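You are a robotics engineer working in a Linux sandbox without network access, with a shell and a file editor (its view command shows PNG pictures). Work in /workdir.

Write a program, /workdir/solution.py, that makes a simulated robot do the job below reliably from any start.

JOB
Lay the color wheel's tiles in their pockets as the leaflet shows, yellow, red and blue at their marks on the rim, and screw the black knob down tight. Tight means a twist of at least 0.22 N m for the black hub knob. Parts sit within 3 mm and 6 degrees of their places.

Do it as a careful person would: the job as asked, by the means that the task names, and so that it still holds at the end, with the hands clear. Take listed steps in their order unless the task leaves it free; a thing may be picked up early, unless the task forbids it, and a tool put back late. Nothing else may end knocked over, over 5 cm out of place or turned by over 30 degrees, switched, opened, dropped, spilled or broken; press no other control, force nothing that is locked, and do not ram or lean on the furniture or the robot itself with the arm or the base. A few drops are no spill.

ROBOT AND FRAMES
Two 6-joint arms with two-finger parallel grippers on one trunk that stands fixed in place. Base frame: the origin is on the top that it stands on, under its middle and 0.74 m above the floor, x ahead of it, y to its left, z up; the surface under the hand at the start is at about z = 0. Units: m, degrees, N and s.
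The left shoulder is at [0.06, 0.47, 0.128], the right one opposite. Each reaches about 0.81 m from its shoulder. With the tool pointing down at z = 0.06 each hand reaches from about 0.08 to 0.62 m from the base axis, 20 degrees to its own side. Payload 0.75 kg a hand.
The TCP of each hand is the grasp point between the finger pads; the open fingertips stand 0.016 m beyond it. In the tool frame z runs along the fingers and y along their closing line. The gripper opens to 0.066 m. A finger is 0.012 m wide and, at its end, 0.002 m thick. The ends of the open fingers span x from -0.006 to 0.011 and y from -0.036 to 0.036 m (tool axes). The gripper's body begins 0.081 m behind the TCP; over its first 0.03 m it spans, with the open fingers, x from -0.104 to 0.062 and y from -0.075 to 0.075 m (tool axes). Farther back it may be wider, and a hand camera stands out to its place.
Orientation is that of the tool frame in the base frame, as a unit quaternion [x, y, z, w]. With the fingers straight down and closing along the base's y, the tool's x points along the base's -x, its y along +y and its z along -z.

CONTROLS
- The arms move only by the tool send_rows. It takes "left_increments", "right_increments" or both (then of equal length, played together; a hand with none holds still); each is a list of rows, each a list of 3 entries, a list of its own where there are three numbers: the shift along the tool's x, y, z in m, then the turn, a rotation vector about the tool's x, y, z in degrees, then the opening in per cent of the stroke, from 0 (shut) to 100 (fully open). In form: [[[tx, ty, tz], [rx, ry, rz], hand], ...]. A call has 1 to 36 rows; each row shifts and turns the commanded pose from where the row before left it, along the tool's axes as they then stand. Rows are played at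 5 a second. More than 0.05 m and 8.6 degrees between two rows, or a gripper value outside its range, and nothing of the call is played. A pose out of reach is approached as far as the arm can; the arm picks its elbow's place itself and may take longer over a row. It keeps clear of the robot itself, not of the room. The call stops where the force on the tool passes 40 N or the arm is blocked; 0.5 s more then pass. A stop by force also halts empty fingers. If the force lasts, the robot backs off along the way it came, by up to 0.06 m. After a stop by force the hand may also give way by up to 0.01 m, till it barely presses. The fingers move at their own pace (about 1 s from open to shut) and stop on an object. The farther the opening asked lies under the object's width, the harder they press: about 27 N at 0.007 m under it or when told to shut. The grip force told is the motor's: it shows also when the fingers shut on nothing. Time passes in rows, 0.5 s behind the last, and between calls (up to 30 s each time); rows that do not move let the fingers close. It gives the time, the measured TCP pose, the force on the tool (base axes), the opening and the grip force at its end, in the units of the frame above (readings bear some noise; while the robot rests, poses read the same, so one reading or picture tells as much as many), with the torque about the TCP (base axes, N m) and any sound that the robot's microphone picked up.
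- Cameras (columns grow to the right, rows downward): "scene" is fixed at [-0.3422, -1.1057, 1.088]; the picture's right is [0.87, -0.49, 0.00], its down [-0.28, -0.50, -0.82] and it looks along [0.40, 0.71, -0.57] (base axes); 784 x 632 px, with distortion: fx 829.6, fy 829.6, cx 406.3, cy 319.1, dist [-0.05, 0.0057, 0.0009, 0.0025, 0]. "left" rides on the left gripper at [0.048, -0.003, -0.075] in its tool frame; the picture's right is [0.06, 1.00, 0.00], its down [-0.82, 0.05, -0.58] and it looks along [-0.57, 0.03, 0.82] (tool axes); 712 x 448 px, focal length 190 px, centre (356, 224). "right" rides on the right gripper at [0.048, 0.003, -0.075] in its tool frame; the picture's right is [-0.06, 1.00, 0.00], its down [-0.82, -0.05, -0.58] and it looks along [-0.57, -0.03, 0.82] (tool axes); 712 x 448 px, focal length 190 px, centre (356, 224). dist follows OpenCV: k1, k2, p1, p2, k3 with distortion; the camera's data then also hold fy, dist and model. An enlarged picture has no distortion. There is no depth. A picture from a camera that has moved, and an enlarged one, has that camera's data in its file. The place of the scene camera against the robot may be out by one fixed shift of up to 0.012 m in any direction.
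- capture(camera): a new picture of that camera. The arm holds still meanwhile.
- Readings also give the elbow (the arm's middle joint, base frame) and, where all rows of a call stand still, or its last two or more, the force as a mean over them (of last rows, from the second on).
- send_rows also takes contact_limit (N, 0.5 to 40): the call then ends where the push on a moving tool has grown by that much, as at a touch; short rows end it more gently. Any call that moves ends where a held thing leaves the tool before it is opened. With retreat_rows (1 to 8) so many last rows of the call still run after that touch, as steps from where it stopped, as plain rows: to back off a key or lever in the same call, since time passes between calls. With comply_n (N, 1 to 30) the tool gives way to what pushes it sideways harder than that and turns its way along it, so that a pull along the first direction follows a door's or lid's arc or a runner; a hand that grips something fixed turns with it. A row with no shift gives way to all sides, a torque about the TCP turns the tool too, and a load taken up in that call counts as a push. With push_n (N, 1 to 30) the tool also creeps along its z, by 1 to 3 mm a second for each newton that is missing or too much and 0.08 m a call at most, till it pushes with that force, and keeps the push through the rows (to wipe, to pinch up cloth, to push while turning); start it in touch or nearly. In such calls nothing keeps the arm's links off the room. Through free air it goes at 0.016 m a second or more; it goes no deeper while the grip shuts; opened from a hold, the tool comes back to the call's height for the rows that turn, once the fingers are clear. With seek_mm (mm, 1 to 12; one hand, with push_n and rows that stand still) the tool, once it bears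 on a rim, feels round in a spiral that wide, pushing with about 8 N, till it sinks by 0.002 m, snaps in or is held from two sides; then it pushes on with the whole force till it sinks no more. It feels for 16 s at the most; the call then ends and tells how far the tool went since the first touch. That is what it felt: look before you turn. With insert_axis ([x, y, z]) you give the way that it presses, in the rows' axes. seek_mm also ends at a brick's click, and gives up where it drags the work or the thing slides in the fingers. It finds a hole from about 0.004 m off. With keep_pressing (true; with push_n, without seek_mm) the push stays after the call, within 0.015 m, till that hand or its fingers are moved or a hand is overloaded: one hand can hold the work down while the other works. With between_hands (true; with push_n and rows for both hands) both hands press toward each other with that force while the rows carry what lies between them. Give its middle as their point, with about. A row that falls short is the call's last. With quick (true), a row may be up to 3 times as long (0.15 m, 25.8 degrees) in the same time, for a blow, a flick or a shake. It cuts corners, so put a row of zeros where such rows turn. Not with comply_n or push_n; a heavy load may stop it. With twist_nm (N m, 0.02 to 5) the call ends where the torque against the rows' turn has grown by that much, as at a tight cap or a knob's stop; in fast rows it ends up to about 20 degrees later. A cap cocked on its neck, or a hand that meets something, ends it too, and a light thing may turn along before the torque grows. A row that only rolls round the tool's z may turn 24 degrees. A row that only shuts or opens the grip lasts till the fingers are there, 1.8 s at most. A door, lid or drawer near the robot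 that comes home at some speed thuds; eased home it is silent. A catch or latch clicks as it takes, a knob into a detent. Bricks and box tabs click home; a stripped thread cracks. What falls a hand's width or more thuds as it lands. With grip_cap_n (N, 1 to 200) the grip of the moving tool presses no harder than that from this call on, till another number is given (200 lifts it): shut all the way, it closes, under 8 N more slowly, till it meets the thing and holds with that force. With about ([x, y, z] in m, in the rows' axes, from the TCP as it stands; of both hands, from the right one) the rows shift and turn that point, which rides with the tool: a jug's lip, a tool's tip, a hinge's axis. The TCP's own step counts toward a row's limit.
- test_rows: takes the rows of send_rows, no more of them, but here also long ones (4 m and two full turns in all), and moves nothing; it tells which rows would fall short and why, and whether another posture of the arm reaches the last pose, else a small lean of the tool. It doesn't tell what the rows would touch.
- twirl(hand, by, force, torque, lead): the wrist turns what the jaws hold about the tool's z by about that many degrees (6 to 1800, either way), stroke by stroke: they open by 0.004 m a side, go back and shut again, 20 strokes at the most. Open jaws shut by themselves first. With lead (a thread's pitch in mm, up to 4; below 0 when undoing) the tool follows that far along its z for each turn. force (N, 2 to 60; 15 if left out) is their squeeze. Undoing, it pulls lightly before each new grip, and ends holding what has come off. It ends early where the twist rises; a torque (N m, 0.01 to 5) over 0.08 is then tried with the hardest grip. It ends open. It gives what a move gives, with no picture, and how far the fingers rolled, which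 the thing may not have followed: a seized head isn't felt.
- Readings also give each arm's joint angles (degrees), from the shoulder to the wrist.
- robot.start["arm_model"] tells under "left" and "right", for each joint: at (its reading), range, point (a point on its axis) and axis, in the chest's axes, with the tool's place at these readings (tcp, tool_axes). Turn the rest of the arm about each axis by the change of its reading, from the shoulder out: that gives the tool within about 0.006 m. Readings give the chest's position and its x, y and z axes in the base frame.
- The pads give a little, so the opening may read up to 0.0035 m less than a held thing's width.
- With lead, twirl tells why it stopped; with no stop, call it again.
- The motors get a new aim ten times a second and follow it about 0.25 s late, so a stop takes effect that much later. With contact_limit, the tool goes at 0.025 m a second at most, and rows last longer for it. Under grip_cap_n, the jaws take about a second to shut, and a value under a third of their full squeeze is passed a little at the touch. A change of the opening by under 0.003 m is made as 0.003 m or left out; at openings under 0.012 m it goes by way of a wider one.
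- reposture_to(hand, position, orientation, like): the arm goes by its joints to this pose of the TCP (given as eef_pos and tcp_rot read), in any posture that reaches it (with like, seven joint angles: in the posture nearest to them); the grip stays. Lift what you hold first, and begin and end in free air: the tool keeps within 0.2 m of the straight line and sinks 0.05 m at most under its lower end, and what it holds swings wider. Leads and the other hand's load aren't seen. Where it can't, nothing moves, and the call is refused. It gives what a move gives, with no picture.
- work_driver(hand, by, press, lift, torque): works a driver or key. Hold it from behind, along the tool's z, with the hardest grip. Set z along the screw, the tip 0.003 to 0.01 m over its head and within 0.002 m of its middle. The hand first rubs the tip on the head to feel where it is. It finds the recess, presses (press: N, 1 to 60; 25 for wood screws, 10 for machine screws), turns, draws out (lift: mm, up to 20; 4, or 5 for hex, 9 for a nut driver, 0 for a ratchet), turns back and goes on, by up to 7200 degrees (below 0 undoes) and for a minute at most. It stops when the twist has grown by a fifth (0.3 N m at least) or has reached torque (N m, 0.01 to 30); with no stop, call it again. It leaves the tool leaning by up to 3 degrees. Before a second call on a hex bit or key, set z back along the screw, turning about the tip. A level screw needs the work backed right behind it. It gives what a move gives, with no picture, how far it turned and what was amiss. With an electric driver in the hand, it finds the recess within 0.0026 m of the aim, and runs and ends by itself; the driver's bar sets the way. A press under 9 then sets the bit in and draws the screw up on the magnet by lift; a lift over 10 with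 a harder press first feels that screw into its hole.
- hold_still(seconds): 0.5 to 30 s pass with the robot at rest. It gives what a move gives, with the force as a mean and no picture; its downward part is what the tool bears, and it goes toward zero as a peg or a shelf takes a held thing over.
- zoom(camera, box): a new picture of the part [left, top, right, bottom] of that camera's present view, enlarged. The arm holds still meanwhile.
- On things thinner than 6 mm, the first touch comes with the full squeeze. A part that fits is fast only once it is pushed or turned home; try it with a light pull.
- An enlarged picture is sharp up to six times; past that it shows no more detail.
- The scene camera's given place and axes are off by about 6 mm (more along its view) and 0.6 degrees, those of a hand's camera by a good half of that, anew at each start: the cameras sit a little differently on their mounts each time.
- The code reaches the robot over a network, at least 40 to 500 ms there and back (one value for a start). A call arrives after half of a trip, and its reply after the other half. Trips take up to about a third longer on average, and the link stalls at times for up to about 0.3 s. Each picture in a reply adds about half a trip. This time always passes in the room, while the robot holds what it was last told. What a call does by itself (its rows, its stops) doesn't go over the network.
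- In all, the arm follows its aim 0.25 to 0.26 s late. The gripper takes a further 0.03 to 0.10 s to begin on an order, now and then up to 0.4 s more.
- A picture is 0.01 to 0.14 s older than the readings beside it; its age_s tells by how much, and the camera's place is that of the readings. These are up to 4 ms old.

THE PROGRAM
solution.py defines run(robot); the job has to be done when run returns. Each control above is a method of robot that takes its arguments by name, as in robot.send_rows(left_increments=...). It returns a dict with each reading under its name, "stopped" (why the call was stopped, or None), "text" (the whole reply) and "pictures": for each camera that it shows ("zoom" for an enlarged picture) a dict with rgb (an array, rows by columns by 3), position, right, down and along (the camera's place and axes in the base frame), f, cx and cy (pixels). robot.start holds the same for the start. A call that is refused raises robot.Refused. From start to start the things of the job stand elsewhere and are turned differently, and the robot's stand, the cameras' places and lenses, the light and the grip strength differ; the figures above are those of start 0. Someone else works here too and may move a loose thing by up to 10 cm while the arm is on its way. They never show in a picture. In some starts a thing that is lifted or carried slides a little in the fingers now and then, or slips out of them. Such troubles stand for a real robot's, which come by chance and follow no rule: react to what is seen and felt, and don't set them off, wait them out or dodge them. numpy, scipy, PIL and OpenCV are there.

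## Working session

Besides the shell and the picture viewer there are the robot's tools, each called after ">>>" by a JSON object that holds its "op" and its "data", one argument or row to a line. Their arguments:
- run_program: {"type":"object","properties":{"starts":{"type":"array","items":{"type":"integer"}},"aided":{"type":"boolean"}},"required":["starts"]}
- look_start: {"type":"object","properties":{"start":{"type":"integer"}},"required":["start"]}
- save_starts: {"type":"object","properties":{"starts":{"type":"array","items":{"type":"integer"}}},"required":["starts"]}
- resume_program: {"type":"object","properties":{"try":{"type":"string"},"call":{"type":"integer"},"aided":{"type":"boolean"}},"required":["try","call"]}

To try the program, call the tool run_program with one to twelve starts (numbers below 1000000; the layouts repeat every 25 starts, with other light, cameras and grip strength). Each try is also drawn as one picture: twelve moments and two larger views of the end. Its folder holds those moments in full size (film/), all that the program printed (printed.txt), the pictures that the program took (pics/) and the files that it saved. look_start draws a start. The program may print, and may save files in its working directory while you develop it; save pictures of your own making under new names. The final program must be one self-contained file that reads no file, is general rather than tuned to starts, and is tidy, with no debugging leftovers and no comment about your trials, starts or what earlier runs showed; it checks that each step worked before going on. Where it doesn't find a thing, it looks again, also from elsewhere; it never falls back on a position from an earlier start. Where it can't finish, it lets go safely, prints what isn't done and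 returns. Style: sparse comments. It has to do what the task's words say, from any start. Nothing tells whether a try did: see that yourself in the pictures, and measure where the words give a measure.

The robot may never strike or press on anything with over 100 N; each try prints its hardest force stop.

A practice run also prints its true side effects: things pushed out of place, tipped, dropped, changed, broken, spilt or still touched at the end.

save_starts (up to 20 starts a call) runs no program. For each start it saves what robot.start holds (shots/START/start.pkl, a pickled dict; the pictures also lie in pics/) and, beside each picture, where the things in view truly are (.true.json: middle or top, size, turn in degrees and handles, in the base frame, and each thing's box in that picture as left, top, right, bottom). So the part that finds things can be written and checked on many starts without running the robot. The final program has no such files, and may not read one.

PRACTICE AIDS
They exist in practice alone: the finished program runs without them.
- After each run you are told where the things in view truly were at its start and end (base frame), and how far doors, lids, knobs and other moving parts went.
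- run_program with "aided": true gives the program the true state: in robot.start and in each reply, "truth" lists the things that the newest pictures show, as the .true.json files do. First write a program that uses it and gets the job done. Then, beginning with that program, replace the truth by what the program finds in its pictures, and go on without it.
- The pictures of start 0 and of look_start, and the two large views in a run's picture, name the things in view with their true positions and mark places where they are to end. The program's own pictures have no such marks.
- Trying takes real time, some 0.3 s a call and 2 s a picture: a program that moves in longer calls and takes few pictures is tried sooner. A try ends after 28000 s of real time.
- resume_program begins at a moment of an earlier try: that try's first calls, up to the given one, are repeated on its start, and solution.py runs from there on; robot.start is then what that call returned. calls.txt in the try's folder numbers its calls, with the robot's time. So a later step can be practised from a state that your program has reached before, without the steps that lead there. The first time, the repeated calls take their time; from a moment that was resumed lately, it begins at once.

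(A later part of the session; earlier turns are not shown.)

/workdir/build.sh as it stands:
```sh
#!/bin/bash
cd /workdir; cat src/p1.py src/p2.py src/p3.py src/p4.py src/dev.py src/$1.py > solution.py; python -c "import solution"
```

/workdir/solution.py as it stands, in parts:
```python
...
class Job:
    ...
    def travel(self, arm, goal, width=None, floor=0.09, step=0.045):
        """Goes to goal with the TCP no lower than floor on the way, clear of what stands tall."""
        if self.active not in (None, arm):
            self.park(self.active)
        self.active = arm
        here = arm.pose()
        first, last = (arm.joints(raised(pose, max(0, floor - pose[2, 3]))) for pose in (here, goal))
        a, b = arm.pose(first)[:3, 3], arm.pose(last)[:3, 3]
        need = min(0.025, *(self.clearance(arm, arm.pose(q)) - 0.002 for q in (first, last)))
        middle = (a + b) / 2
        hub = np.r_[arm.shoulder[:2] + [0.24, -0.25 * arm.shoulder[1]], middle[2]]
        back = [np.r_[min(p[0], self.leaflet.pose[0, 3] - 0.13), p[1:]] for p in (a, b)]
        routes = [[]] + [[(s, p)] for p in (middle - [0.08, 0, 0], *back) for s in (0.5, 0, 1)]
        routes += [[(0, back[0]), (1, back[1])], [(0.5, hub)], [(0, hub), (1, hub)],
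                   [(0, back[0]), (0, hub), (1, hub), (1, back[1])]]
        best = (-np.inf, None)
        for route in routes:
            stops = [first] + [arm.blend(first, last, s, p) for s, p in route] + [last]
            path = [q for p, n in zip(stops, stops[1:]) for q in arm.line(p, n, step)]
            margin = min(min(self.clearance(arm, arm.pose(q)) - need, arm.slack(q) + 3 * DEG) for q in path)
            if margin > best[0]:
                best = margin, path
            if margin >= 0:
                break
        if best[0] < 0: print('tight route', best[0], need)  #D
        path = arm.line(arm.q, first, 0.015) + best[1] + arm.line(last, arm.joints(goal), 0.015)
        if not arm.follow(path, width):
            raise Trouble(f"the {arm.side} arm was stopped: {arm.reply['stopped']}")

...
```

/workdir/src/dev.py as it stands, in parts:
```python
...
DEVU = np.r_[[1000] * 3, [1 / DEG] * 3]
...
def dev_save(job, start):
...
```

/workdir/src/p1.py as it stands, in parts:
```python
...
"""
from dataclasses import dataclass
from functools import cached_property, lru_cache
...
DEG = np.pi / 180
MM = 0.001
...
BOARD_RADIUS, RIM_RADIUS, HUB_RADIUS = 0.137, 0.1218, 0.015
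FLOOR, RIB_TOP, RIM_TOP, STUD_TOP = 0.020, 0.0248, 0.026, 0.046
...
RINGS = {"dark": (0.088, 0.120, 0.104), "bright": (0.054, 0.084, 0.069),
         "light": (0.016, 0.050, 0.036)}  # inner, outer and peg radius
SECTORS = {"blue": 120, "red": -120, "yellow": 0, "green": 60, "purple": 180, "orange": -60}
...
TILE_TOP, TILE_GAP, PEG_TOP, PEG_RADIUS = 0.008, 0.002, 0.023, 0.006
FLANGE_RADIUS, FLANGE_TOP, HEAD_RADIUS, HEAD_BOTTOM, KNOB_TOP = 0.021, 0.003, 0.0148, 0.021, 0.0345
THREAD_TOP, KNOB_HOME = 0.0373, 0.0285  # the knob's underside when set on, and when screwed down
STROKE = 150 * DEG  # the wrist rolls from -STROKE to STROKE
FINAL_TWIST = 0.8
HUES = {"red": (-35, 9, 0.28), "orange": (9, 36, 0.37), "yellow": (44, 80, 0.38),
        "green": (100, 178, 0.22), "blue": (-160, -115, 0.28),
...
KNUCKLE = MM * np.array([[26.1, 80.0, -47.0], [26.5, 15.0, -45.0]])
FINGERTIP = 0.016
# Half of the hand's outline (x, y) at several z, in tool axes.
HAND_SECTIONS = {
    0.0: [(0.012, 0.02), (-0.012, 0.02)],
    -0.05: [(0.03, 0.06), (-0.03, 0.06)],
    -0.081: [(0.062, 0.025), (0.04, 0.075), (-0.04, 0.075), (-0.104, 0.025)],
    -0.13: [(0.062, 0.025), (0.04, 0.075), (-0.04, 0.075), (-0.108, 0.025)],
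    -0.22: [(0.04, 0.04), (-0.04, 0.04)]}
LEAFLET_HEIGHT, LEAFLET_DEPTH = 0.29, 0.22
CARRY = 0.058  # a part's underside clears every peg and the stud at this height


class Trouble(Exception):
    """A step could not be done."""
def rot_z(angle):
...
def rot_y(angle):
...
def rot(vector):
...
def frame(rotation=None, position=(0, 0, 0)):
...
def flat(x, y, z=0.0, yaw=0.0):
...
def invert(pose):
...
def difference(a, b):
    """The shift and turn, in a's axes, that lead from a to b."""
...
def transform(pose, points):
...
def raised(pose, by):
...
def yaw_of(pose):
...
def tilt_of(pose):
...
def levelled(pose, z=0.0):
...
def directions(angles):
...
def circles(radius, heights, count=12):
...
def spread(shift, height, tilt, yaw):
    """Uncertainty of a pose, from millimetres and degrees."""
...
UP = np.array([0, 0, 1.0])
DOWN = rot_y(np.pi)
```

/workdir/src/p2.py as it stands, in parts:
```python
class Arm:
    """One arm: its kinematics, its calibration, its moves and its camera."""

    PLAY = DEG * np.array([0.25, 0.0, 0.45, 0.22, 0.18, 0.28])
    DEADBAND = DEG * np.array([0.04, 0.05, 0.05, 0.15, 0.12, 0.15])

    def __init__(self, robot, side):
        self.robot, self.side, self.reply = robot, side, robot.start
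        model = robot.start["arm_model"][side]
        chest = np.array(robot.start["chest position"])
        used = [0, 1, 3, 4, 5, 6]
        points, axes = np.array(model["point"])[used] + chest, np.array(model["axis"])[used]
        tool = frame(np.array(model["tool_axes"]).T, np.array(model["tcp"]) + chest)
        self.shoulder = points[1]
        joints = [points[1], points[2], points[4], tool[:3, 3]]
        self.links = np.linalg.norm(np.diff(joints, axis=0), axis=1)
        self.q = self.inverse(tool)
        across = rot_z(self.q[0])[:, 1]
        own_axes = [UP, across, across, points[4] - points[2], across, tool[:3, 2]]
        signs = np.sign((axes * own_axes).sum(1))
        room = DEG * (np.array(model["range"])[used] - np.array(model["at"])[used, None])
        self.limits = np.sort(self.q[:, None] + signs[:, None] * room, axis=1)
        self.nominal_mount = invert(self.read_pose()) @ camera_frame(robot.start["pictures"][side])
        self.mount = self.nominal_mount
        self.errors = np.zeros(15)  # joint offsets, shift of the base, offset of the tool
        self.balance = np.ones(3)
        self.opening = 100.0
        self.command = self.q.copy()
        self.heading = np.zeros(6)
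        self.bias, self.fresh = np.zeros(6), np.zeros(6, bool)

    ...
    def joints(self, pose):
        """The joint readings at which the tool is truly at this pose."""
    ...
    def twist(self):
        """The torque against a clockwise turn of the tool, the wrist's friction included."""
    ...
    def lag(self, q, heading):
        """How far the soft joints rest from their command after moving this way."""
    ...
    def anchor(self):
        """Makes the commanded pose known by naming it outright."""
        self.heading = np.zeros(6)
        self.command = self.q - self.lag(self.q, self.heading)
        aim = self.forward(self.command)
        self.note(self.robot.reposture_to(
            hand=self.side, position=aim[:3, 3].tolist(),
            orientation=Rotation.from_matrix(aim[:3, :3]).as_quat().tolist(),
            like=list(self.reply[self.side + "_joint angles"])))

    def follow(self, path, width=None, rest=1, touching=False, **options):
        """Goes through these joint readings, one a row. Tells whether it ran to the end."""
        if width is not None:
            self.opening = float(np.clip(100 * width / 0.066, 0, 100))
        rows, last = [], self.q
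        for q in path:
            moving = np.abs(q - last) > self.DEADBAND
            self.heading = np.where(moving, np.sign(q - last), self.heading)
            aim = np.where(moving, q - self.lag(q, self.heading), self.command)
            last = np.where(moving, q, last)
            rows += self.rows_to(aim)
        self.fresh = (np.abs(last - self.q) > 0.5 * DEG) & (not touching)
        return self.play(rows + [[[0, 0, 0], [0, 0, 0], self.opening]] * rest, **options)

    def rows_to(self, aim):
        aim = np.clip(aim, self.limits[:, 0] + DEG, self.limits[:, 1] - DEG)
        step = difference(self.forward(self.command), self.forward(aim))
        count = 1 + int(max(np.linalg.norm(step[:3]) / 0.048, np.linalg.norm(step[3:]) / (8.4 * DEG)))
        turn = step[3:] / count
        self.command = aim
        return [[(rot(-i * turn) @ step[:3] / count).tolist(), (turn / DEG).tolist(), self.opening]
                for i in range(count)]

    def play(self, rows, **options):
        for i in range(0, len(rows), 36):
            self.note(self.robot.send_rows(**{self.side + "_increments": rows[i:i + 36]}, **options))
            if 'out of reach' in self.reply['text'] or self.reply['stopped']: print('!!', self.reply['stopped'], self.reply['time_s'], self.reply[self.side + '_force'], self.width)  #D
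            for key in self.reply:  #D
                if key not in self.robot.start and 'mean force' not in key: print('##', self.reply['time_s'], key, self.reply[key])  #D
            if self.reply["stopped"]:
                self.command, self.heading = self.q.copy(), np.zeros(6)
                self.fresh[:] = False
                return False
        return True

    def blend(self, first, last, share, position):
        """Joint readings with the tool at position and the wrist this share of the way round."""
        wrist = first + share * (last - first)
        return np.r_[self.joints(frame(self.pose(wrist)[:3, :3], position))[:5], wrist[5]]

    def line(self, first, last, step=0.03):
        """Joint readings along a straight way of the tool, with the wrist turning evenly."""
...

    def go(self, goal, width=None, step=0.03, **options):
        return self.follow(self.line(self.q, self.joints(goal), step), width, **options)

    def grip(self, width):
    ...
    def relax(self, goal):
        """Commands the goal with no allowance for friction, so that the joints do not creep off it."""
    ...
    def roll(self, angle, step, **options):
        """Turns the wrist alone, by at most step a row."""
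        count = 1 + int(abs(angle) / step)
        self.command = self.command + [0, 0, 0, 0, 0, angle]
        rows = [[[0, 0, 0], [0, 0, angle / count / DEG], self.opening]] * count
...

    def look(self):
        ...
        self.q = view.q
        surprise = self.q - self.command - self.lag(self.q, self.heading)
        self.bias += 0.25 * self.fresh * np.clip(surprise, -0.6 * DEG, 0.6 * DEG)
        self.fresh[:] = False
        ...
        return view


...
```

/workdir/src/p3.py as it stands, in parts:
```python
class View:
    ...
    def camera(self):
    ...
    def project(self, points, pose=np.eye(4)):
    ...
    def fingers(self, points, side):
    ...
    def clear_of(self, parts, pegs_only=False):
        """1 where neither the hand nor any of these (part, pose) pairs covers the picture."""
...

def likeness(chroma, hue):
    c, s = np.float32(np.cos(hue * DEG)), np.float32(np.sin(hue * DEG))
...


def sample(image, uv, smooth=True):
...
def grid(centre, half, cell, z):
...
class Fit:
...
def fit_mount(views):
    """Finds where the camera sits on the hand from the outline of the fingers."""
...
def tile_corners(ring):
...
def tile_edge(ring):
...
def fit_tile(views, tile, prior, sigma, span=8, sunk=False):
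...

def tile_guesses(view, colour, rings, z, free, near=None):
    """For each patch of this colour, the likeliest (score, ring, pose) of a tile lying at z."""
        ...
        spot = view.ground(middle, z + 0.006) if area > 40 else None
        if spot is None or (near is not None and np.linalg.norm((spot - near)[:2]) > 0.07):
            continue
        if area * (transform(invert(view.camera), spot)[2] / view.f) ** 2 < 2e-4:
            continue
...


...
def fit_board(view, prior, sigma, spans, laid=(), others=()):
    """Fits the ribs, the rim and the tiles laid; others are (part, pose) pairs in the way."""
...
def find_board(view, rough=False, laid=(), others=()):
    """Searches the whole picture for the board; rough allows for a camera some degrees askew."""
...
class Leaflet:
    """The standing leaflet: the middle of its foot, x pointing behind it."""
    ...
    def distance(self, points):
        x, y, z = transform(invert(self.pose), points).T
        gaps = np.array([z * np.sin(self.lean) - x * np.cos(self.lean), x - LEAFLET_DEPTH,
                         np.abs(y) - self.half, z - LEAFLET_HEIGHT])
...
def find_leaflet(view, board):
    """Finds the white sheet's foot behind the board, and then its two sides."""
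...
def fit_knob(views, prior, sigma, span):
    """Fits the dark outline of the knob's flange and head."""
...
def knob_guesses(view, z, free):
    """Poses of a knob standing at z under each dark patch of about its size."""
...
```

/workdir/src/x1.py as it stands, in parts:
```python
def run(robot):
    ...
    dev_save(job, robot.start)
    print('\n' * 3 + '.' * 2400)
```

View /workdir/tmp/a.png

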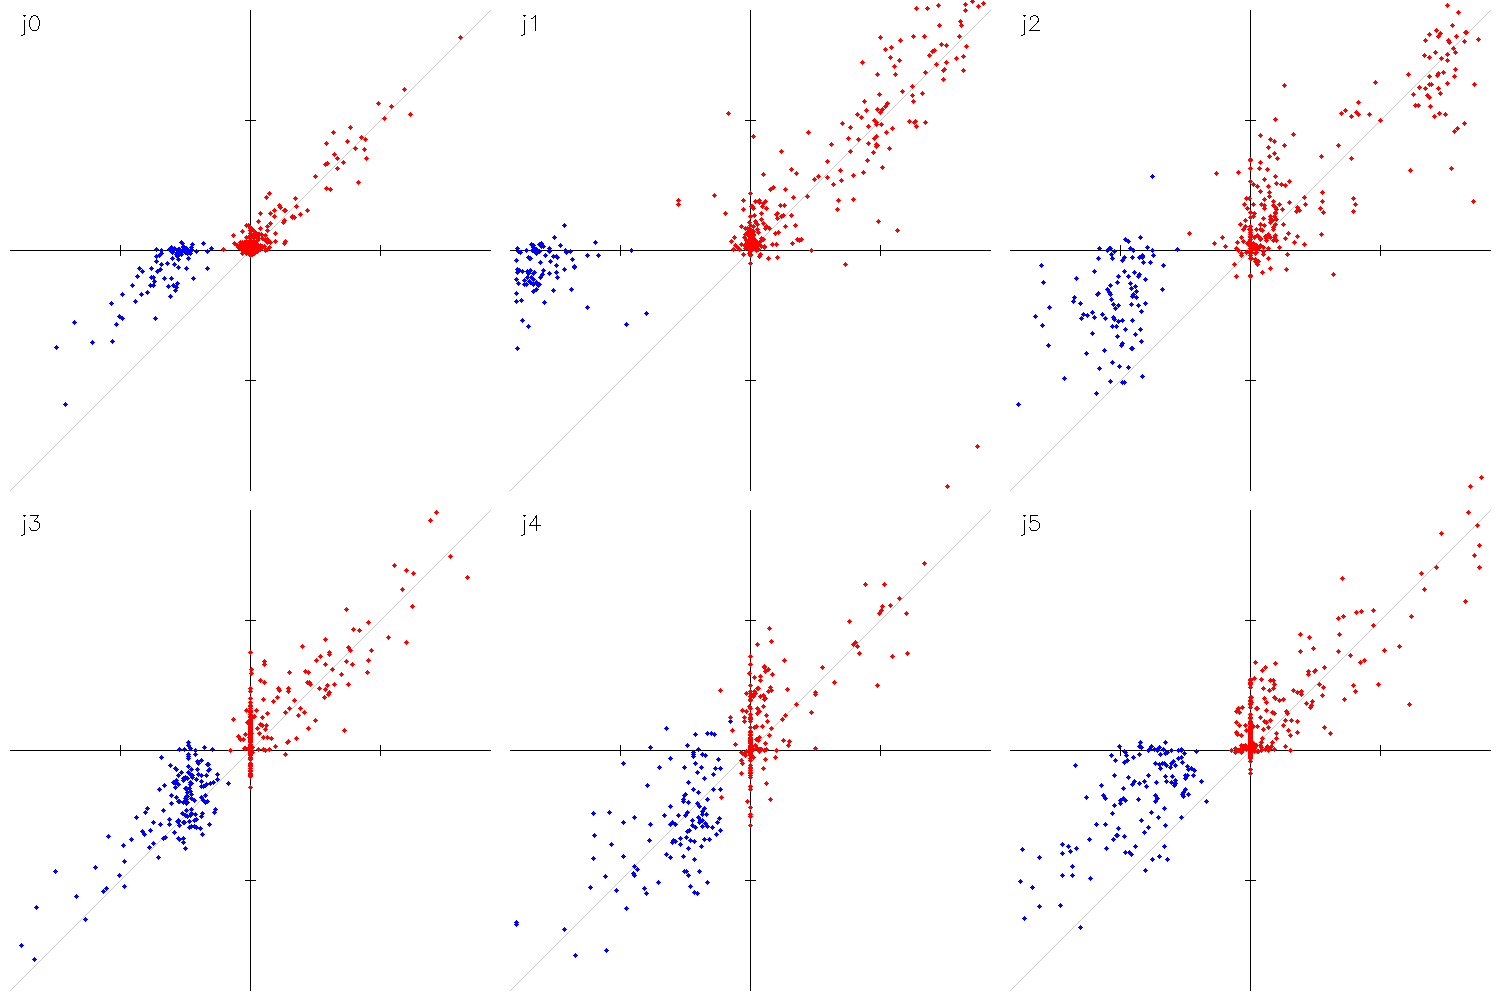

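```bash
cd /workdir; cp -r src tmp/src_015; python - <<'E'
s=open('src/p1.py').read()
s=s.replace("FINAL_TWIST = 0.8\n","FINAL_TWIST = 0.47  # as read, which includes up to 0.16 N m of the wrist's friction\n")
s=s.replace("LEAFLET_HEIGHT, LEAFLET_DEPTH = 0.29, 0.22\n","FINGERTIPS = np.array([(x, y, 0.016) for x in (-0.006, 0.011) for y in (-0.036, 0.036)])\nTRUNK_RADIUS, FOOT_RADIUS = 0.04, 0.083\nLEAFLET_HEIGHT, WALL = 0.29, 0.19  # the wall stands this far behind the leaflet's foot\n")
s=s.replace("FINGERTIP = 0.016\n","")
s=s.replace("CARRY = 0.058  # a part's underside clears every peg and the stud at this height\n","CARRY = 0.058  # a part's underside clears every peg and the stud at this height\nCLEAR = 0.085  # the fingertips clear the knob on its stud at this height\nWIDE = 0.066\n")
open('src/p1.py','w').write(s)
s=open('src/p3.py').read()
s=s.replace("x - LEAFLET_DEPTH,","x - WALL - 0.03,")
open('src/p3.py','w').write(s)
s=open('src/p2.py').read()
s=s.replace("[0.04, 0.05, 0.05, 0.15, 0.12, 0.15]","[0.07, 0.05, 0.08, 0.15, 0.12, 0.15]")
s=s.replace("""        self.opening = 100.0
""","""        self.opening = 100.0
        self.part, self.held = None, None  # what the hand holds, and its pose in the tool
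""")
s=s.replace('''        self.note(self.robot.reposture_to(
            hand=self.side, position=aim[:3, 3].tolist(),
            orientation=Rotation.from_matrix(aim[:3, :3]).as_quat().tolist(),
            like=list(self.reply[self.side + "_joint angles"])))
''','''        with suppress(self.robot.Refused):
            self.note(self.robot.reposture_to(
                hand=self.side, position=aim[:3, 3].tolist(),
                orientation=Rotation.from_matrix(aim[:3, :3]).as_quat().tolist(),
                like=list(self.reply[self.side + "_joint angles"])))
''')
a=s.index("    def follow(");b=s.index("    def rows_to(")
s=s[:a]+'''    def follow(self, path, width=None, rest=1, touching=False):
        """Goes through these joint readings, one a row."""
        if width is not None:
            self.opening = float(np.clip(100 * width / WIDE, 0, 100))
        rows, last = [], self.q
        for q in path:
            moving = np.abs(q - last) > self.DEADBAND
            self.heading = np.where(moving, np.sign(q - last), self.heading)
            aim = np.where(moving, q - self.lag(q, self.heading), self.command)
            last = np.where(moving, q, last)
            rows += self.rows_to(aim)
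        self.fresh = (last != self.q) & (not touching)
        hitch = self.play(rows + [[[0, 0, 0], [0, 0, 0], self.opening]] * rest)
        if hitch:
            raise Trouble(f"the {self.side} arm did not get there ({hitch})")

'''+s[b:]
a=s.index("    def play(");b=s.index("    def blend(")
s=s[:a]+'''    def play(self, rows, **options):
        """Sends rows. Gives the reason if they did not run to their end."""
        for i in range(0, len(rows), 36):
            self.note(self.robot.send_rows(**{self.side + "_increments": rows[i:i + 36]}, **options))
            for key in self.reply:  #D
                if key not in self.robot.start and not any(w in key for w in ('mean force', 'joints allow', 'stops so far')): print('!!', self.reply['time_s'], key, self.reply[key], self.reply[self.side + '_force'], self.width)  #D
            stopped = self.reply["stopped"]
            if stopped or "out of reach" in self.reply["text"]:
                self.heading, self.fresh = np.zeros(6), np.zeros(6, bool)
                self.command = self.q.copy() if stopped else self.q - self.lag(self.q, self.heading)
                return stopped or "out of reach"
        return None

'''+s[b:]
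s=s.replace('''    def go(self, goal, width=None, step=0.03, **options):
        return self.follow(self.line(self.q, self.joints(goal), step), width, **options)
''','''    def lifted(self, q, floor):
        """These joint readings, or higher ones if the fingers or their load would be under floor."""
        pose = self.pose(q)
        lowest = FINGERTIPS if self.part is None else transform(self.held, self.part.outline)
        lack = floor - transform(pose, lowest)[:, 2].min()
        return q if lack <= 0 else np.r_[self.joints(raised(pose, lack))[:5], q[5]]

    def swung(self, q, rise):
        """These joint readings with the TCP raised by the shoulder alone."""
        reach = np.linalg.norm((self.pose(q)[:3, 3] - self.shoulder)[:2])
        return q - [0, rise / reach, 0, 0, 0, 0]

    def go(self, goal, width=None, step=0.008, touching=False):
        self.follow(self.line(self.q, goal, step), width, touching=touching)
''')
s=s.replace('''        """Turns the wrist alone, by at most step a row."""''','''        """Turns the wrist alone, by at most step a row. Gives the reason if it was stopped."""''')
s=s.replace("self.bias += 0.25 * self.fresh","self.bias += 0.3 * self.fresh")
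open('src/p2.py','w').write(s)
s=open('src/p1.py').read()
s=s.replace("from dataclasses import","from contextlib import suppress\nfrom dataclasses import")
open('src/p1.py','w').write(s)
E
cat > src/p4.py <<'E'
class Part:
    """A loose part: where it was seen, how well, and the grasps that failed on it."""

    def __init__(self):
        self.pose, self.rating, self.failed = None, 0.0, []


class Tile(Part):
    grip_point = (0.003, 0.0275)  # the peg's x in the tool, the TCP's height on it
    opening, thickness = 0.030, (0.006, 0.015)
    hover, entry, home = 0.009, 0.003, 0.0016  # heights over the pocket: aimed, entering, in
    handle, layers = circles(PEG_RADIUS, (TILE_TOP, PEG_TOP)), (0.003, 0.0055, TILE_TOP)

    def __init__(self, ring, colour):
        super().__init__()
        self.ring, self.colour, self.name = ring, colour, f"{ring} {colour} tile"
        self.pocket = flat(0, 0, 0, SECTORS[colour] * DEG) @ flat(RINGS[ring][2], 0, FLOOR)
        self.outline = tile_corners(ring)
        self.seat = None  # its pose on the board, once it is laid

    def fit(self, views, prior, sigma, span=8, sunk=False):
        return fit_tile(views, self, prior, sigma, span, sunk)

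    def overhang(self, miss):
        """How far a pose that misses the pocket by this much puts an edge over its wall."""
        points, outward = tile_edge(self.ring)
        return (((miss[:3] + np.cross(miss[3:] * UP, points)) * outward).sum(1)).max()


class Knob(Part):
    name = "knob"
    grip_point = (0.0, 0.034)
    opening, thickness = 0.046, (0.023, 0.033)
    hover, entry, home = 0.014, 0.006, 0.003
    pocket = flat(0, 0, THREAD_TOP)
    outline, layers = circles(FLANGE_RADIUS, [0], 24), (0, FLANGE_TOP)
    handle = circles(HEAD_RADIUS, (FLANGE_TOP, KNOB_TOP))

    def fit(self, views, prior, sigma, span=8, sunk=False):
        return fit_knob(views, prior, np.r_[sigma[:5], 1e-4], span)

    def overhang(self, miss):
        return np.hypot(miss[0], miss[1])


@lru_cache(None)
def hand_points():
    points = []
    for z, half in HAND_SECTIONS.items():
        ring = np.array([(x, y, z) for x, y in half] + [(x, -y, z) for x, y in half[::-1]])
        points += [ring + share * (np.roll(ring, -1, 0) - ring) for share in (0, 1 / 3, 2 / 3)]
    return np.vstack(points)


class Job:
    def __init__(self, robot):
        self.arms = [Arm(robot, "left"), Arm(robot, "right")]
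        self.active = None
        self.tiles = [Tile(ring, colour) for ring in RINGS for colour in SECTORS]
        self.knob, self.tight = Knob(), False
        self.board = None
        self.leaflet = Leaflet(flat(0.46, 0), 1.0)

    @property
    def laid(self):
        return [tile for tile in self.tiles if tile.seat is not None]

    def nearest_arm(self, point):
        return min(self.arms, key=lambda arm: np.linalg.norm(point - arm.shoulder))

    # Moving about

    def clearance(self, arm, pose):
        """The distance from the hand to the leaflet, the wall, the trunk or the arm's own foot."""
        points = transform(pose, hand_points())
        wall = self.leaflet.pose[0, 3] + WALL - points[:, 0]
        trunk = np.hypot(points[:, 0] + 0.01, points[:, 1]) - TRUNK_RADIUS
        foot = np.linalg.norm((points - arm.shoulder)[:, :2], axis=1) - FOOT_RADIUS
        return np.min([self.leaflet.distance(points), wall, trunk, foot])

    def travel(self, arm, goal, floor, width=None, step=0.045):
        """Goes to goal, no lower than floor on the way and clear of what stands tall."""
        if self.active not in (None, arm):
            self.park(self.active)
        self.active = arm
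        end = arm.joints(goal)
        if arm.slack(end) < -3 * DEG or self.clearance(arm, goal) < -0.005:
            raise Trouble(f"the place is out of the {arm.side} arm's reach")
        first, last = arm.lifted(arm.q, floor), arm.lifted(end, floor)
        a, b = arm.pose(first)[:3, 3], arm.pose(last)[:3, 3]
        need = min(0.025, *(self.clearance(arm, arm.pose(q)) - 0.002 for q in (first, last)))
        middle = (a + b) / 2
        hub = np.r_[arm.shoulder[:2] + [0.24, -0.25 * arm.shoulder[1]], middle[2]]
        back = [np.r_[min(p[0], self.leaflet.pose[0, 3] - 0.13), p[1:]] for p in (a, b)]
        routes = [[]] + [[(s, p)] for p in (middle - [0.08, 0, 0], *back) for s in (0.5, 0, 1)]
        routes += [[(0, back[0]), (1, back[1])], [(0.5, hub)], [(0, hub), (1, hub)],
                   [(0, back[0]), (0, hub), (1, hub), (1, back[1])]]
        best = (-np.inf, None)
        for route in routes:
            stops = [first] + [arm.blend(first, last, s, p) for s, p in route] + [last]
            path = [arm.lifted(q, floor) for p, n in zip(stops, stops[1:]) for q in arm.line(p, n, step)]
            margin = min(min(self.clearance(arm, arm.pose(q)) - need, arm.slack(q) + 3 * DEG) for q in path)
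            best = max(best, (margin, path), key=lambda item: item[0])
            if margin >= 0:
                break
        if best[0] < 0: print('tight route', best[0], need)  #D
        arm.follow(arm.line(arm.q, first, 0.015) + best[1] + arm.line(last, end, 0.015), width)

    def park(self, arm):
        self.active = None
        self.travel(arm, frame(DOWN, arm.shoulder * [1, 0.95, 0] + [0.24, 0, 0.2]), 0.11, WIDE)
        self.active = None

    def look_at(self, arm, point, height, yaw=None, lean=0):
        """A picture of a point from about this height, as nearly from above as can be."""
        yaw = yaw_of(arm.pose() @ frame(DOWN)) if yaw is None else yaw
        toward = np.arctan2(*(arm.shoulder - point)[1::-1])
        options = [(abs(tilt - lean) + 0.15 * abs(turn) + 0.05 * abs(side), tilt, turn, side)
                   for tilt in (0, 15, 30, 45, 60) for turn in range(-180, 180, 20)
                   for side in (range(-180, 180, 45) if tilt else [0])]
        for _, tilt, turn, side in sorted(options):
            tip = rot(tilt * DEG * directions(np.array(toward + (side + 90) * DEG)))
            pose = (frame(tip @ rot_z(yaw + turn * DEG) @ DOWN, point)
                    @ flat(0.075 * height - 0.042, 0, -height))
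            if (arm.slack(arm.joints(pose)) > 4 * DEG and self.clearance(arm, pose) > 0.025
                    and pose[2, 3] > CLEAR + 0.02 + 0.0005 * tilt):
                try:
                    self.travel(arm, pose, min(0.11, pose[2, 3] - 0.03), WIDE)
                except Trouble:
                    arm.anchor()
                return arm.look()
        return None

    # Looking

    def calibrate(self, arm):
        """Learns the camera's mount and the arm's errors, and at first the board's place."""
        known, side = self.board, np.sign(arm.shoulder[1])
        views, fit = [], None
        for x, y in ((0.3, 0.2), (0.3, 0.0), (0.3, 0.4), (0.45, 0.2), (0.15, 0.2), (0.3, -0.2)):
            point = np.array([x, y, 0]) if known is None or views else known[:3, 3]
            view = self.look_at(arm, point, 0.26, yaw=0.0 if known is None else -side * 60 * DEG)
            if view is None:
                continue
            views.append(view)
            arm.mount = fit_mount(views[-3:]).pose
            if len(views) == 1:
                arm.balance = white_balance(view)
            fit = find_board(view, rough=True)
            if fit:
                break
        if not fit:
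            raise Trouble("the board was not found")
        sightings = [(view, invert(view.camera) @ fit.pose, fit.information)]
        self.board, _ = calibrate(arm, sightings, known)
        if known is None:
            self.leaflet = Leaflet(flat(self.board[0, 3] + 0.14, self.board[1, 3]), 0.28)
        facing = np.arctan2(*(self.board[:3, 3] - arm.shoulder)[1::-1])
        plan = ((-120, 0.16, 45), (-60, 0.11, 0), (0, 0.22, 30), (60, 0.11, 0), (120, 0.13, 0), (30, 0.3, 45))
        for turn, height, lean in plan:
            view = self.look_at(arm, self.board[:3, 3] + RIM_TOP * UP, height, facing + turn * DEG, lean)
            view = view or self.look_at(arm, self.board[:3, 3], 0.3, facing + turn * DEG, lean)
            fit = view and find_board(view, rough=len(sightings) < 4)
            if fit:
                views.append(view)
                sightings.append((view, invert(view.camera) @ fit.pose, fit.information))
                self.board, misses = calibrate(arm, sightings, known)
                print('cal', arm.side, view.n, view.q / DEG, '%.2f %d' % (fit.share, fit.agreed), misses)  #D
        mount = fit_mount(views[:4])
        arm.mount = mount.pose
        self.board, misses = calibrate(arm, sightings, known)
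        print('CAL %.2f' % mount.share, arm.errors[:6] / DEG, arm.errors[6:12] / MM, self.board[:2, 3] / MM, yaw_of(self.board) / DEG, misses)  #D
        return views[0]

    def hidden(self, view, point):
        return self.leaflet.distance(np.linspace(point + 0.02 * UP, view.camera[:3, 3], 30)).min() < 0

    def guesses(self, view, colour, rings, z):
        """Poses of tiles of this colour, patch by patch, that are neither laid nor on the leaflet."""
        free = view.clear_of([(tile, self.board @ tile.seat) for tile in self.laid if tile.colour == colour])
        for guesses in tile_guesses(view, colour, rings, z, free):
            yield [guess for guess in guesses if not self.hidden(view, guess[2][:3, 3])]

    def on_table(self, pose):
        return BOARD_RADIUS < np.linalg.norm((pose - self.board)[:2, 3]) < 0.65 and pose[2, 3] < 0.004

    def note_tiles(self, view):
        """Notes the tiles that lie flat on the table, where this picture shows them best so far."""
        for colour in SECTORS:
            wanted = {tile.ring: tile for tile in self.tiles if tile.colour == colour and tile.seat is None}
            for guesses in self.guesses(view, colour, tuple(wanted), 0.0) if wanted else ():
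                found = []
                for score, ring, pose in guesses:
                    offset = pose[:3, 3] - view.camera[:3, 3]
                    slant = np.arctan2(np.hypot(*offset[:2]), -offset[2])
                    if slant < 56 * DEG and score > 0.55 and self.on_table(pose):
                        fit = wanted[ring].fit([view], pose, spread(6, 1, 0.2, 10))
                        if fit.share > 0.8 and fit.tried > 0.6 * len(tile_corners(ring)):
                            rating = 2 * fit.share + score - np.linalg.norm(offset) - 0.2 * slant
                            found.append((rating, wanted[ring], fit.pose))
                if found:
                    rating, tile, pose = max(found, key=lambda item: item[0])
                    if rating > tile.rating:
                        tile.pose, tile.rating = levelled(pose), rating

    def note_knob(self, view):
        for pose in knob_guesses(view, 0, view.free):
            if self.on_table(pose) and not self.hidden(view, pose[:3, 3]):
                fit = self.knob.fit([view], pose, spread(8, 1, 0.2, 0))
                rating = 2 * fit.share - np.linalg.norm((pose - view.camera)[:3, 3])
                if fit.share > .6: print('knob?', view.n, fit.pose[:3, 3] / MM, '%.2f %d' % (fit.share, fit.tried))  #D
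                if fit.share > 0.75 and fit.tried > 30 and rating > self.knob.rating:
                    self.knob.pose, self.knob.rating = levelled(fit.pose), rating

    def note(self, view):
        if view is not None:
            self.note_tiles(view)
            self.note_knob(view)

    def survey(self, arm, shift=0.0):
        y = 0.4 + shift if arm.side == "left" else -0.1 - shift
        for x in (0.55, 0.35, 0.16):
            point = np.array([x, y + (x - 0.35) * (0.5 if arm.side == "left" else -0.4), 0])
            self.note(self.look_at(arm, point, 0.25, np.pi if shift else 0.0))

    def find_fallen(self, part, views):
        """Finds a part that lies askew or on the board, from two pictures."""
        best = Fit(None)
        for view in views:
            for z in np.arange(0.004, 0.04, 0.008):
                if part is self.knob:
                    poses = list(knob_guesses(view, z, view.free))
                else:
                    poses = [guess[2] for guesses in self.guesses(view, part.colour, (part.ring,), z)
                             for guess in guesses[:2]]
                for pose in poses:
                    fit = part.fit(views, pose, spread(5, 5, 7, 10), 12)
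                    fit = part.fit(views, fit.pose, spread(2, 2, 4, 4))
                    if fit.share > 0.7 and fit.agreed > max(best.agreed, 0.9 * len(part.outline)):
                        best = fit
        if best.pose is not None: print(' fallen %.2f %d' % (best.share, best.tried), best.pose[:3, 3] / MM, tilt_of(best.pose) / DEG)  #D
        part.pose = best.pose

    def search(self, part):
        """Looks for a part where it was last, then on the board, then all over the table."""
        places = [self.board] if part.pose is None else [part.pose, self.board]
        part.pose, part.rating = None, 0.0
        for place in places:
            point, views = place[:3, 3] * [1, 1, 0], []
            arm = self.nearest_arm(point)
            for height in (0.17, 0.2):
                yaw = yaw_of(arm.pose() @ frame(DOWN)) + np.pi * len(views)
                view = self.look_at(arm, point, height, yaw) or self.look_at(arm, point, 0.3, yaw)
                print(' search', view and view.n)  #D
                self.note(view)
                if part.pose is not None:
                    return
                views += [view] if view else []
            self.find_fallen(part, views)
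            if part.pose is not None:
                return
        for shift in (0.0, 0.1):
            for arm in self.arms:
                self.survey(arm, shift)
                if part.pose is not None:
                    return
        raise Missing(f"the {part.name} was not found")

    def track_board(self, view, others=()):
        """The board's pose as this picture has it."""
        fit = fit_board(view, self.board, spread(3, 1, 0.15, 1.5), (5, 3, 2, 2), self.laid, others)
        self.dbg = fit, difference(self.board, fit.pose)  #D
        if fit.share < 0.55 or fit.agreed < 40:
            print(' board? %.2f %d' % (fit.share, fit.tried), view.n)  #D
            fit = find_board(view, False, self.laid, others)
            if not fit:
                raise Trouble("the board was lost from view")
        self.board = levelled(fit.pose)
        return fit.pose

    def find_held(self, view, arm, first, sunk):
        """The held part's pose in the tool; it may have slid in the fingers."""
        part, felt = arm.part, view.tool @ arm.held
        sigma = spread(1.5, 1.5, 1.5, 4) if first else spread(1, 0.8, 2.5 if sunk else 0.8, 4)
        fit = part.fit([view], felt, sigma, 7, sunk)
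        if fit.share < 0.9:
            wide = part.fit([view], felt, spread(3, 2, 3, 12), 14, sunk)
            print('  wide %.2f %.2f' % (fit.share, wide.share), difference(felt, wide.pose) * DEVU)  #D
            if wide.share > fit.share + 0.12:
                fit, first = wide, not sunk
        self.dbg2 = fit, difference(felt, fit.pose)  #D
        if fit.share < 0.5:
            return arm.held
        if first:
            arm.held = invert(view.tool) @ fit.pose
        return invert(view.tool) @ fit.pose

    def seat_of(self, tile, view, board):
        """The tile's pose on the board if this picture shows it in its pocket."""
        pocket = board @ tile.pocket
        fit = tile.fit([view], pocket, spread(1.5, 0.3, 0.2, 2.5), 5, sunk=True)
        miss = difference(pocket, fit.pose)
        print(' seat', tile.name, view.n, '%.2f %d' % (fit.share, fit.tried), miss * DEVU, '%.1f' % (tile.overhang(miss) / MM))  #D
        if fit.share > 0.6 and tile.overhang(miss) < 1.6 * MM:
            return tile.pocket @ flat(*miss[:2], 0, miss[5])
        return None

    def is_seated(self, tile, arm):
        """Checks a tile from where the hand stands, and if in doubt from the other side."""
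        for again in (False, True):
            point = transform(self.board, tile.pocket[:3, 3])
            turned = yaw_of(arm.pose() @ frame(DOWN)) + np.pi
            view = self.look_at(arm, point, 0.11, turned) if again else arm.look()
            if view is not None:
                board = self.track_board(view, [(tile, self.board @ tile.pocket)])
                tile.seat = self.seat_of(tile, view, board)
                if tile.seat is not None:
                    return True
        return False

    def inspect(self):
        """Looks the board over from several sides; a tile that none shows in place is not laid."""
        doubtful = self.laid
        arm = self.nearest_arm(self.board[:3, 3])
        for turn in (-90, 90, 0, 180):
            view = doubtful and self.look_at(arm, self.board[:3, 3] + RIM_TOP * UP, 0.12, turn * DEG)
            if view:
                board = self.track_board(view)
                doubtful = [tile for tile in doubtful if self.seat_of(tile, view, board) is None]
        for tile in doubtful:
            tile.pose, tile.seat = self.board @ tile.seat, None

    # Planning

    def plan_grasp(self, arm, part, start, end):
        """The best (cost, tool pose in the part's frame) with which the arm gets it from start to end."""
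        options = sorted((abs(tilt) / 10 + abs(turn) / 90, tilt, turn)
                         for tilt in (0, 12, -12, 24, -24) for turn in range(-180, 180, 15))
        best = (np.inf, None)
        x, z = part.grip_point
        for cost, tilt, turn in options:
            if cost >= best[0]:
                break
            grasp = (frame(rot_z(turn * DEG) @ DOWN @ rot_y(tilt * DEG), (0, 0, z - 0.01 + abs(tilt) * 1e-4))
                     @ flat(-x, 0, -0.01))
            poses = [pose @ grasp for pose in (start, end)]
            poses += [raised(pose, CLEAR + 0.018 - pose[2, 3]) for pose in poses]
            slack = min(arm.slack(arm.joints(pose)) for pose in poses)
            if slack > 0:
                room = min(self.clearance(arm, pose) for pose in poses)
                cost += (max(0, 0.025 - room) / 0.008) ** 2 + max(0, 1.5 - slack / (6 * DEG))
                cost += sum(other is arm and np.linalg.norm(difference(failed, grasp)[3:]) < 25 * DEG
                            for other, failed in part.failed)
                if room > 0 and cost < best[0]:
                    best = cost, grasp
        return best

    def relay_spots(self, part):
        """Free places on the table between the arms, as poses of the part, roomiest first."""
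        cells = grid((0.3, 0.0), 0.32, 0.004, 0)
        free = (np.linalg.norm(cells - self.board[:3, 3], axis=2) > BOARD_RADIUS) & (cells[..., 0] > 0.06)
        free &= self.leaflet.distance(cells.reshape(-1, 3)).reshape(free.shape) > 0
        free = np.uint8(free)
        for other in self.tiles + [self.knob]:
            if other is not part and other.pose is not None:
                corners = (transform(other.pose, other.outline) - cells[0, 0])[:, :2] / 0.004
                cv2.fillPoly(free, [np.int32(np.round(corners))], 0)
        room = cv2.distanceTransform(free, cv2.DIST_L2, 5) * 0.004
        spots = cells[::2, ::2].reshape(-1, 3)
        reach = np.max([np.linalg.norm((spots - arm.shoulder)[:, :2], axis=1) for arm in self.arms], axis=0)
        spots, reach = spots[reach < 0.6], reach[reach < 0.6]
        rated = []
        for yaw in np.arange(24) * 15 * DEG:
            outline = spots[:, None] + part.outline[::2] @ rot_z(yaw).T
            gap = sample(room, (outline - cells[0, 0])[..., :2] / 0.004).min(1)
            rating = (np.minimum(gap, 0.025) - 0.5 * np.maximum(0, reach - 0.55)
                      - 0.3 * np.maximum(0, 0.17 - spots[:, 0]))
            rating[gap < 0.007] = -np.inf
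            rated += [(rating[k], flat(*spots[k], yaw)) for k in np.argsort(-rating)[:2] if rating[k] > -1]
        return [spot for _, spot in sorted(rated, key=lambda item: -item[0])]

    def plan_move(self, part):
        """The arm and grasp for the part's next move, and the spot where it changes hands, if it must."""
        goal = self.board @ part.pocket
        plans = [(*self.plan_grasp(arm, part, part.pose, goal), arm, None) for arm in self.arms]
        if min(plan[0] for plan in plans) > 2.5:
            for arm, other in (self.arms, self.arms[::-1]):
                if self.plan_grasp(arm, part, part.pose, part.pose)[1] is None:
                    continue
                for spot in self.relay_spots(part)[:8]:
                    cost, grasp = self.plan_grasp(arm, part, part.pose, spot)
                    plans.append((2 + cost + self.plan_grasp(other, part, spot, goal)[0], grasp, arm, spot))
        cost, grasp, arm, spot = min(plans, key=lambda plan: plan[0])
        if cost == np.inf:
            raise Trouble(f"no arm can take the {part.name} to its place")
        print(part.name, arm.side, '%.1f' % cost, 'turn %.0f tilt %.0f' % (yaw_of(grasp @ frame(DOWN)) / DEG, tilt_of(grasp) / DEG), part.pose[:3, 3] / MM, None if spot is None else spot[:2, 3] / MM, 't', arm.reply['time_s'])  #D
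        return arm, grasp, spot

    # Handling

    def pick(self, arm, part, grasp):
        arm.anchor()
        lift = 0.05
        self.travel(arm, raised(part.pose @ grasp, lift), CLEAR - 0.01, WIDE)
        for attempt in range(8):
            view = arm.look()
            fit = part.fit([view], part.pose, spread(5 if lift else 1.5, 0.7, 0.2, 5), 8 if lift else 6)
            print(' pick', view.n, '%.2f %d' % (fit.share, fit.tried), difference(part.pose, fit.pose) * DEVU, difference(raised(fit.pose @ grasp, lift), view.tool) * DEVU)  #D
            if fit.share < 0.7 or fit.tried < 12:
                raise Trouble(f"the {part.name} is not where it was")
            part.pose = fit.pose
            goal = part.pose @ grasp
            miss = difference(raised(goal, lift), view.tool)
            if not lift and np.abs(miss[:3] / [1.6, 2.0, 2.0]).max() < (1 + 0.12 * attempt) * MM:
                break
            lift = 0.02 if np.abs(miss[:2]).max() > (0.007 if lift else 0.004) else 0
            arm.go(arm.joints(raised(goal, lift)), part.opening)
        else:
            raise Trouble(f"the hand did not settle on the {part.name}")
        arm.grip(0)
        print(' width', arm.width, arm.reply[arm.side + '_finger_force'], difference(view.tool, arm.pose()) * DEVU)  #D
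        if not part.thickness[0] < arm.width < part.thickness[1]:
            raise Trouble(f"the {part.name} was missed")
        arm.part, arm.held = part, invert(arm.pose()) @ part.pose
        arm.held[1, 3] -= transform(arm.held, part.handle).mean(0)[1]

    def set_down(self, arm, spot=None):
        """Steers the held part into its pocket, or onto a spot on the table."""
        part = arm.part
        target = self.board @ part.pocket if spot is None else spot
        self.travel(arm, raised(target, CARRY - target[2, 3]) @ invert(arm.held), CARRY, step=0.03)
        aims = pushes = 0
        swing = (len(self.laid) + DEVSEED) % 2 == 0  #D
        for attempt in range(24):
            view = arm.look()
            if arm.width < part.thickness[0]:
                raise Trouble(f"the {part.name} slipped out of the fingers")
            held = self.find_held(view, arm, attempt == 0, pushes > 0 and spot is None)
            if spot is None:
                target = self.track_board(view, [(part, view.tool @ held)]) @ part.pocket
            height = difference(target, view.tool @ arm.held)[2]
            miss = difference(target, view.tool @ held)
            entering = difference(target, arm.pose(arm.swung(arm.q, part.entry - height)) @ held)
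            if not swing: entering = miss  #D
            overhang = part.overhang(miss if pushes else entering) if spot is None else 0
            print(' set', 'S' if swing else 'L', aims, pushes, view.n, '%.2f %d' % (self.dbg2[0].share, self.dbg2[0].tried), self.dbg2[1] * DEVU, '| %.2f %d' % (self.dbg[0].share, self.dbg[0].tried) if spot is None else '', (self.dbg[1] * DEVU)[[0, 1, 2, 5]] if spot is None else '', '|', (miss if pushes else entering) * DEVU, '%.1f h %.1f' % (overhang / MM, height / MM))  #D
            if pushes and (height + miss[2]) / 2 < part.home and overhang < 1.6 * MM:
                return
            near = height < part.hover + 0.006
            if pushes < 3 and near and overhang < (1.2 if pushes else 0.9 + 0.25 * aims) * MM:
                pushes += 1
                if not swing and pushes == 1: arm.go(arm.joints(raised(target, -0.0015) @ invert(held)), step=0.004, touching=True); continue  #D
                arm.go(arm.swung(arm.q, -height - 0.0015 * pushes), step=0.004, touching=True)
            elif overhang > 0.012:
                self.travel(arm, raised(target, CARRY - target[2, 3]) @ invert(held), CARRY, step=0.03)
                pushes = 0
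            else:
                aims, pushes = 0 if pushes else aims + near, 0
                aim = arm.joints(raised(target, part.entry) @ invert(arm.held if height < part.entry + 0.002 else held))
                if not swing: arm.go(arm.joints(raised(arm.pose(aim), part.hover - part.entry))); continue  #D
                arm.go(arm.swung(aim, part.hover - part.entry))
        raise Trouble(f"the {part.name} did not go down")

    def let_go(self, arm, width):
        if arm.part is not None:
            arm.part.pose = arm.pose() @ arm.held
        arm.part = None
        arm.grip(width)
        arm.go(arm.lifted(arm.q, CLEAR), step=0.012)

    def recover(self, arm, origin):
        """Puts down what the hand still holds, where it came from if it can, and draws back."""
        part = arm.part
        if part is not None and arm.width > part.thickness[0]:
            with suppress(Trouble):
                arm.go(arm.lifted(arm.q, CARRY))
                arm.anchor()
                spots = [origin] if self.on_table(origin) else self.relay_spots(part)
                self.set_down(arm, levelled(spots[0]))
        with suppress(Trouble):
            self.let_go(arm, max(arm.width + 0.012, 0.025))
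        arm.anchor()

    def bring(self, part):
        """Brings a part to its place on the board."""
        lost = part.pose is None
        for _ in range(8):
            if lost:
                self.search(part)
            arm, grasp, spot = self.plan_move(part)
            origin = part.pose
            try:
                self.pick(arm, part, grasp)
                self.set_down(arm, spot)
                self.let_go(arm, part.opening - 0.005)
                if spot is None and (part is self.knob or self.is_seated(part, arm)):
                    return
                lost = spot is None
            except Trouble as trouble:
                print(f"Trying again: {trouble}.")
                arm.look()  #D
                self.recover(arm, origin)
                lost = True
                part.failed.append((arm, grasp))
        raise Trouble(f"the {part.name} could not be put in its place")

    def grip_knob(self, arm):
        """Takes the knob on its stud, upright and centred, with the wrist wound back."""
        for attempt in range(6):
            view = arm.look()
            board = self.track_board(view, [(self.knob, self.knob.pose)])
            self.knob.pose = raised(self.board, self.knob_height(view, board))
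            facing = np.arctan2(*(board[:3, 3] - arm.shoulder)[1::-1])
            goal = frame(rot_z(facing + STROKE) @ DOWN, transform(board, (KNOB_HOME + 0.036) * UP))
            miss = difference(goal, view.tool)
            print(' grip | %.2f' % self.dbg[0].share, (self.dbg[1] * DEVU)[[0, 1, 5]], miss * DEVU)  #D
            if np.abs(miss[:3] / [1, 1, 2]).max() < (1.5 + 0.3 * attempt) * MM and tilt_of(view.tool) < 3 * DEG:
                break
            arm.go(arm.joints(goal), 0.042)
        arm.relax(goal)
        arm.grip(0)
        if not Knob.thickness[0] < arm.width < Knob.thickness[1]:
            raise Trouble("the knob is not on its stud")

    def knob_height(self, view, board):
        fit = max((self.knob.fit([view], raised(board, z), spread(0.8, 2.5, 1, 0), 5)
                   for z in (KNOB_HOME + 0.002, THREAD_TOP - 0.002)), key=lambda fit: fit.agreed)
        print(' knob', view.n, '%.2f %d' % (fit.share, fit.tried), difference(board, fit.pose) * DEVU)  #D
        return difference(board, fit.pose)[2] if fit.share > 0.55 else self.knob.pose[2, 3]

    def tighten(self, arm):
        """Turns on in small steps, as the board would spin under too hard a twist."""
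        start = arm.q[5]
        for _ in range(30):
            if arm.q[5] > min(start + 40 * DEG, STROKE + 20 * DEG):
                break
            arm.roll(np.clip(25 * (FINAL_TWIST - arm.twist), 1.5, 4) * DEG, 5 * DEG)
            print(' tighten %.2f %.1f %.1f' % (arm.twist, arm.q[5] / DEG, arm.command[5] / DEG), arm.width)  #D
            if arm.twist > FINAL_TWIST:
                return True
        return False

    def screw_down(self):
        arm = self.nearest_arm(self.board[:3, 3])
        facing = np.arctan2(*(self.board[:3, 3] - arm.shoulder)[1::-1])
        self.travel(arm, frame(rot_z(facing + STROKE) @ DOWN, self.board[:3, 3] + (CLEAR + 0.018) * UP), CLEAR, WIDE)
        try:
            for _ in range(16):
                self.grip_knob(arm)
                resisted = arm.roll(STROKE - arm.q[5], 5 * DEG, twist_nm=0.15)
                print(' stroke %.2f' % arm.twist, arm.reply[arm.side + '_force'], arm.width)  #D
                if resisted and self.tighten(arm):
                    break
                arm.grip(0.042)
                arm.roll(-STROKE - arm.q[5], 20 * DEG)
            else:
                raise Trouble("the knob does not draw tight")
        finally:
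            self.let_go(arm, 0.042)
        view = arm.look()
        if self.knob_height(view, self.track_board(view, [(self.knob, self.knob.pose)])) > KNOB_HOME + 0.004:
            raise Trouble("the knob jammed before it was down")
        self.tight = True

    # The job

    def prepare(self):
        left, right = self.arms
        for arm in self.arms:
            arm.anchor()
        self.park(right)
        overview = self.calibrate(left)
        view = self.look_at(left, self.board[:3, 3] + [0.15, 0, 0], 0.3, 0.0, 15)
        self.leaflet = view and find_leaflet(view, self.board) or self.leaflet
        self.note(overview)
        self.note(view)
        self.survey(left)
        self.note(self.calibrate(right))
        self.survey(right)
        print('missing', [t.name for t in self.tiles + [self.knob] if t.pose is None])  #D

    def lay_tiles(self):
        for _ in range(3):
            for tile in self.tiles:
                if tile.seat is None:
                    try:
                        self.bring(tile)
                    except Trouble as trouble:
                        print(f"Going on without it: {trouble}.")
            self.inspect()
            if len(self.laid) == len(self.tiles):
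                return
        raise Trouble("not every tile is laid")

    def fasten(self):
        for _ in range(3):
            self.bring(self.knob)
            try:
                return self.screw_down()
            except Trouble as trouble:
                print(f"Trying again: {trouble}.")
        raise Trouble("the knob could not be screwed down")


def run(robot):
    job = Job(robot)
    dev_start(robot)  #D
    try:
        job.prepare()
        job.lay_tiles()
        job.fasten()
    except (Trouble, robot.Refused) as trouble:
        print(f"Stopped: {trouble}.")
    except Exception: traceback.print_exc(file=__import__('sys').stdout)  #D
    with suppress(Trouble): job.look_at(job.arms[0], job.board[:3, 3], .16)  #D
    for arm in job.arms:
        with suppress(Trouble, robot.Refused):
            job.park(arm)
    undone = [f"the {tile.name} is not laid" for tile in job.tiles if tile.seat is None]
    undone += [] if job.tight else ["the knob is not screwed down"]
    print("Not done: " + "; ".join(undone) + "." if undone else "Done.")
    dev_save(job, robot.start)  #D
E
python - <<'E'
s=open('/workdir/src/p4.py').read()
s=s.replace("raise Missing(","raise Trouble(")
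open('/workdir/src/p4.py','w').write(s)
s=open('/workdir/src/p3.py').read()
s=s.replace('''def likeness(chroma, hue):''','''def white_balance(view):
    """The gains that make the table grey."""
    uv = view.project(grid((0.3, 0.15), 0.3, 0.01, 0))
    table = sample(view.rgb, uv)[sample(view.free, uv, False) > 0]
    grey = np.median(table / (table.mean(1, keepdims=True) + 1), axis=0)
    return grey.mean() / grey


def likeness(chroma, hue):''')
s=s.replace("def tile_guesses(view, colour, rings, z, free, near=None):","def tile_guesses(view, colour, rings, z, free):")
s=s.replace("        if spot is None or (near is not None and np.linalg.norm((spot - near)[:2]) > 0.07):\n            continue\n        if area * (transform","        if spot is None or area * (transform")
open('/workdir/src/p3.py','w').write(s)
s=open('/workdir/src/dev.py').read()
s=s.rstrip()+'''
    print('\\n' * 3 + '.' * 2400)
def dev_start(robot):
    global DEVSEED
    DEVSEED = int(abs(robot.start['left_eef_pos'][0]) * 1e4)
'''
open('/workdir/src/dev.py','w').write(s)
E
echo > src/x0.py; ./build.sh x0; grep -n "area \*" src/p3.py
```

```text
315:        if spot is None or area * (transform(invert(view.camera), spot)[2] / view.f) ** 2 < 2e-4:
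501:        if spot is not None and 6e-4 < area * (transform(invert(view.camera), spot)[2] / view.f) ** 2 < 4e-3:
```

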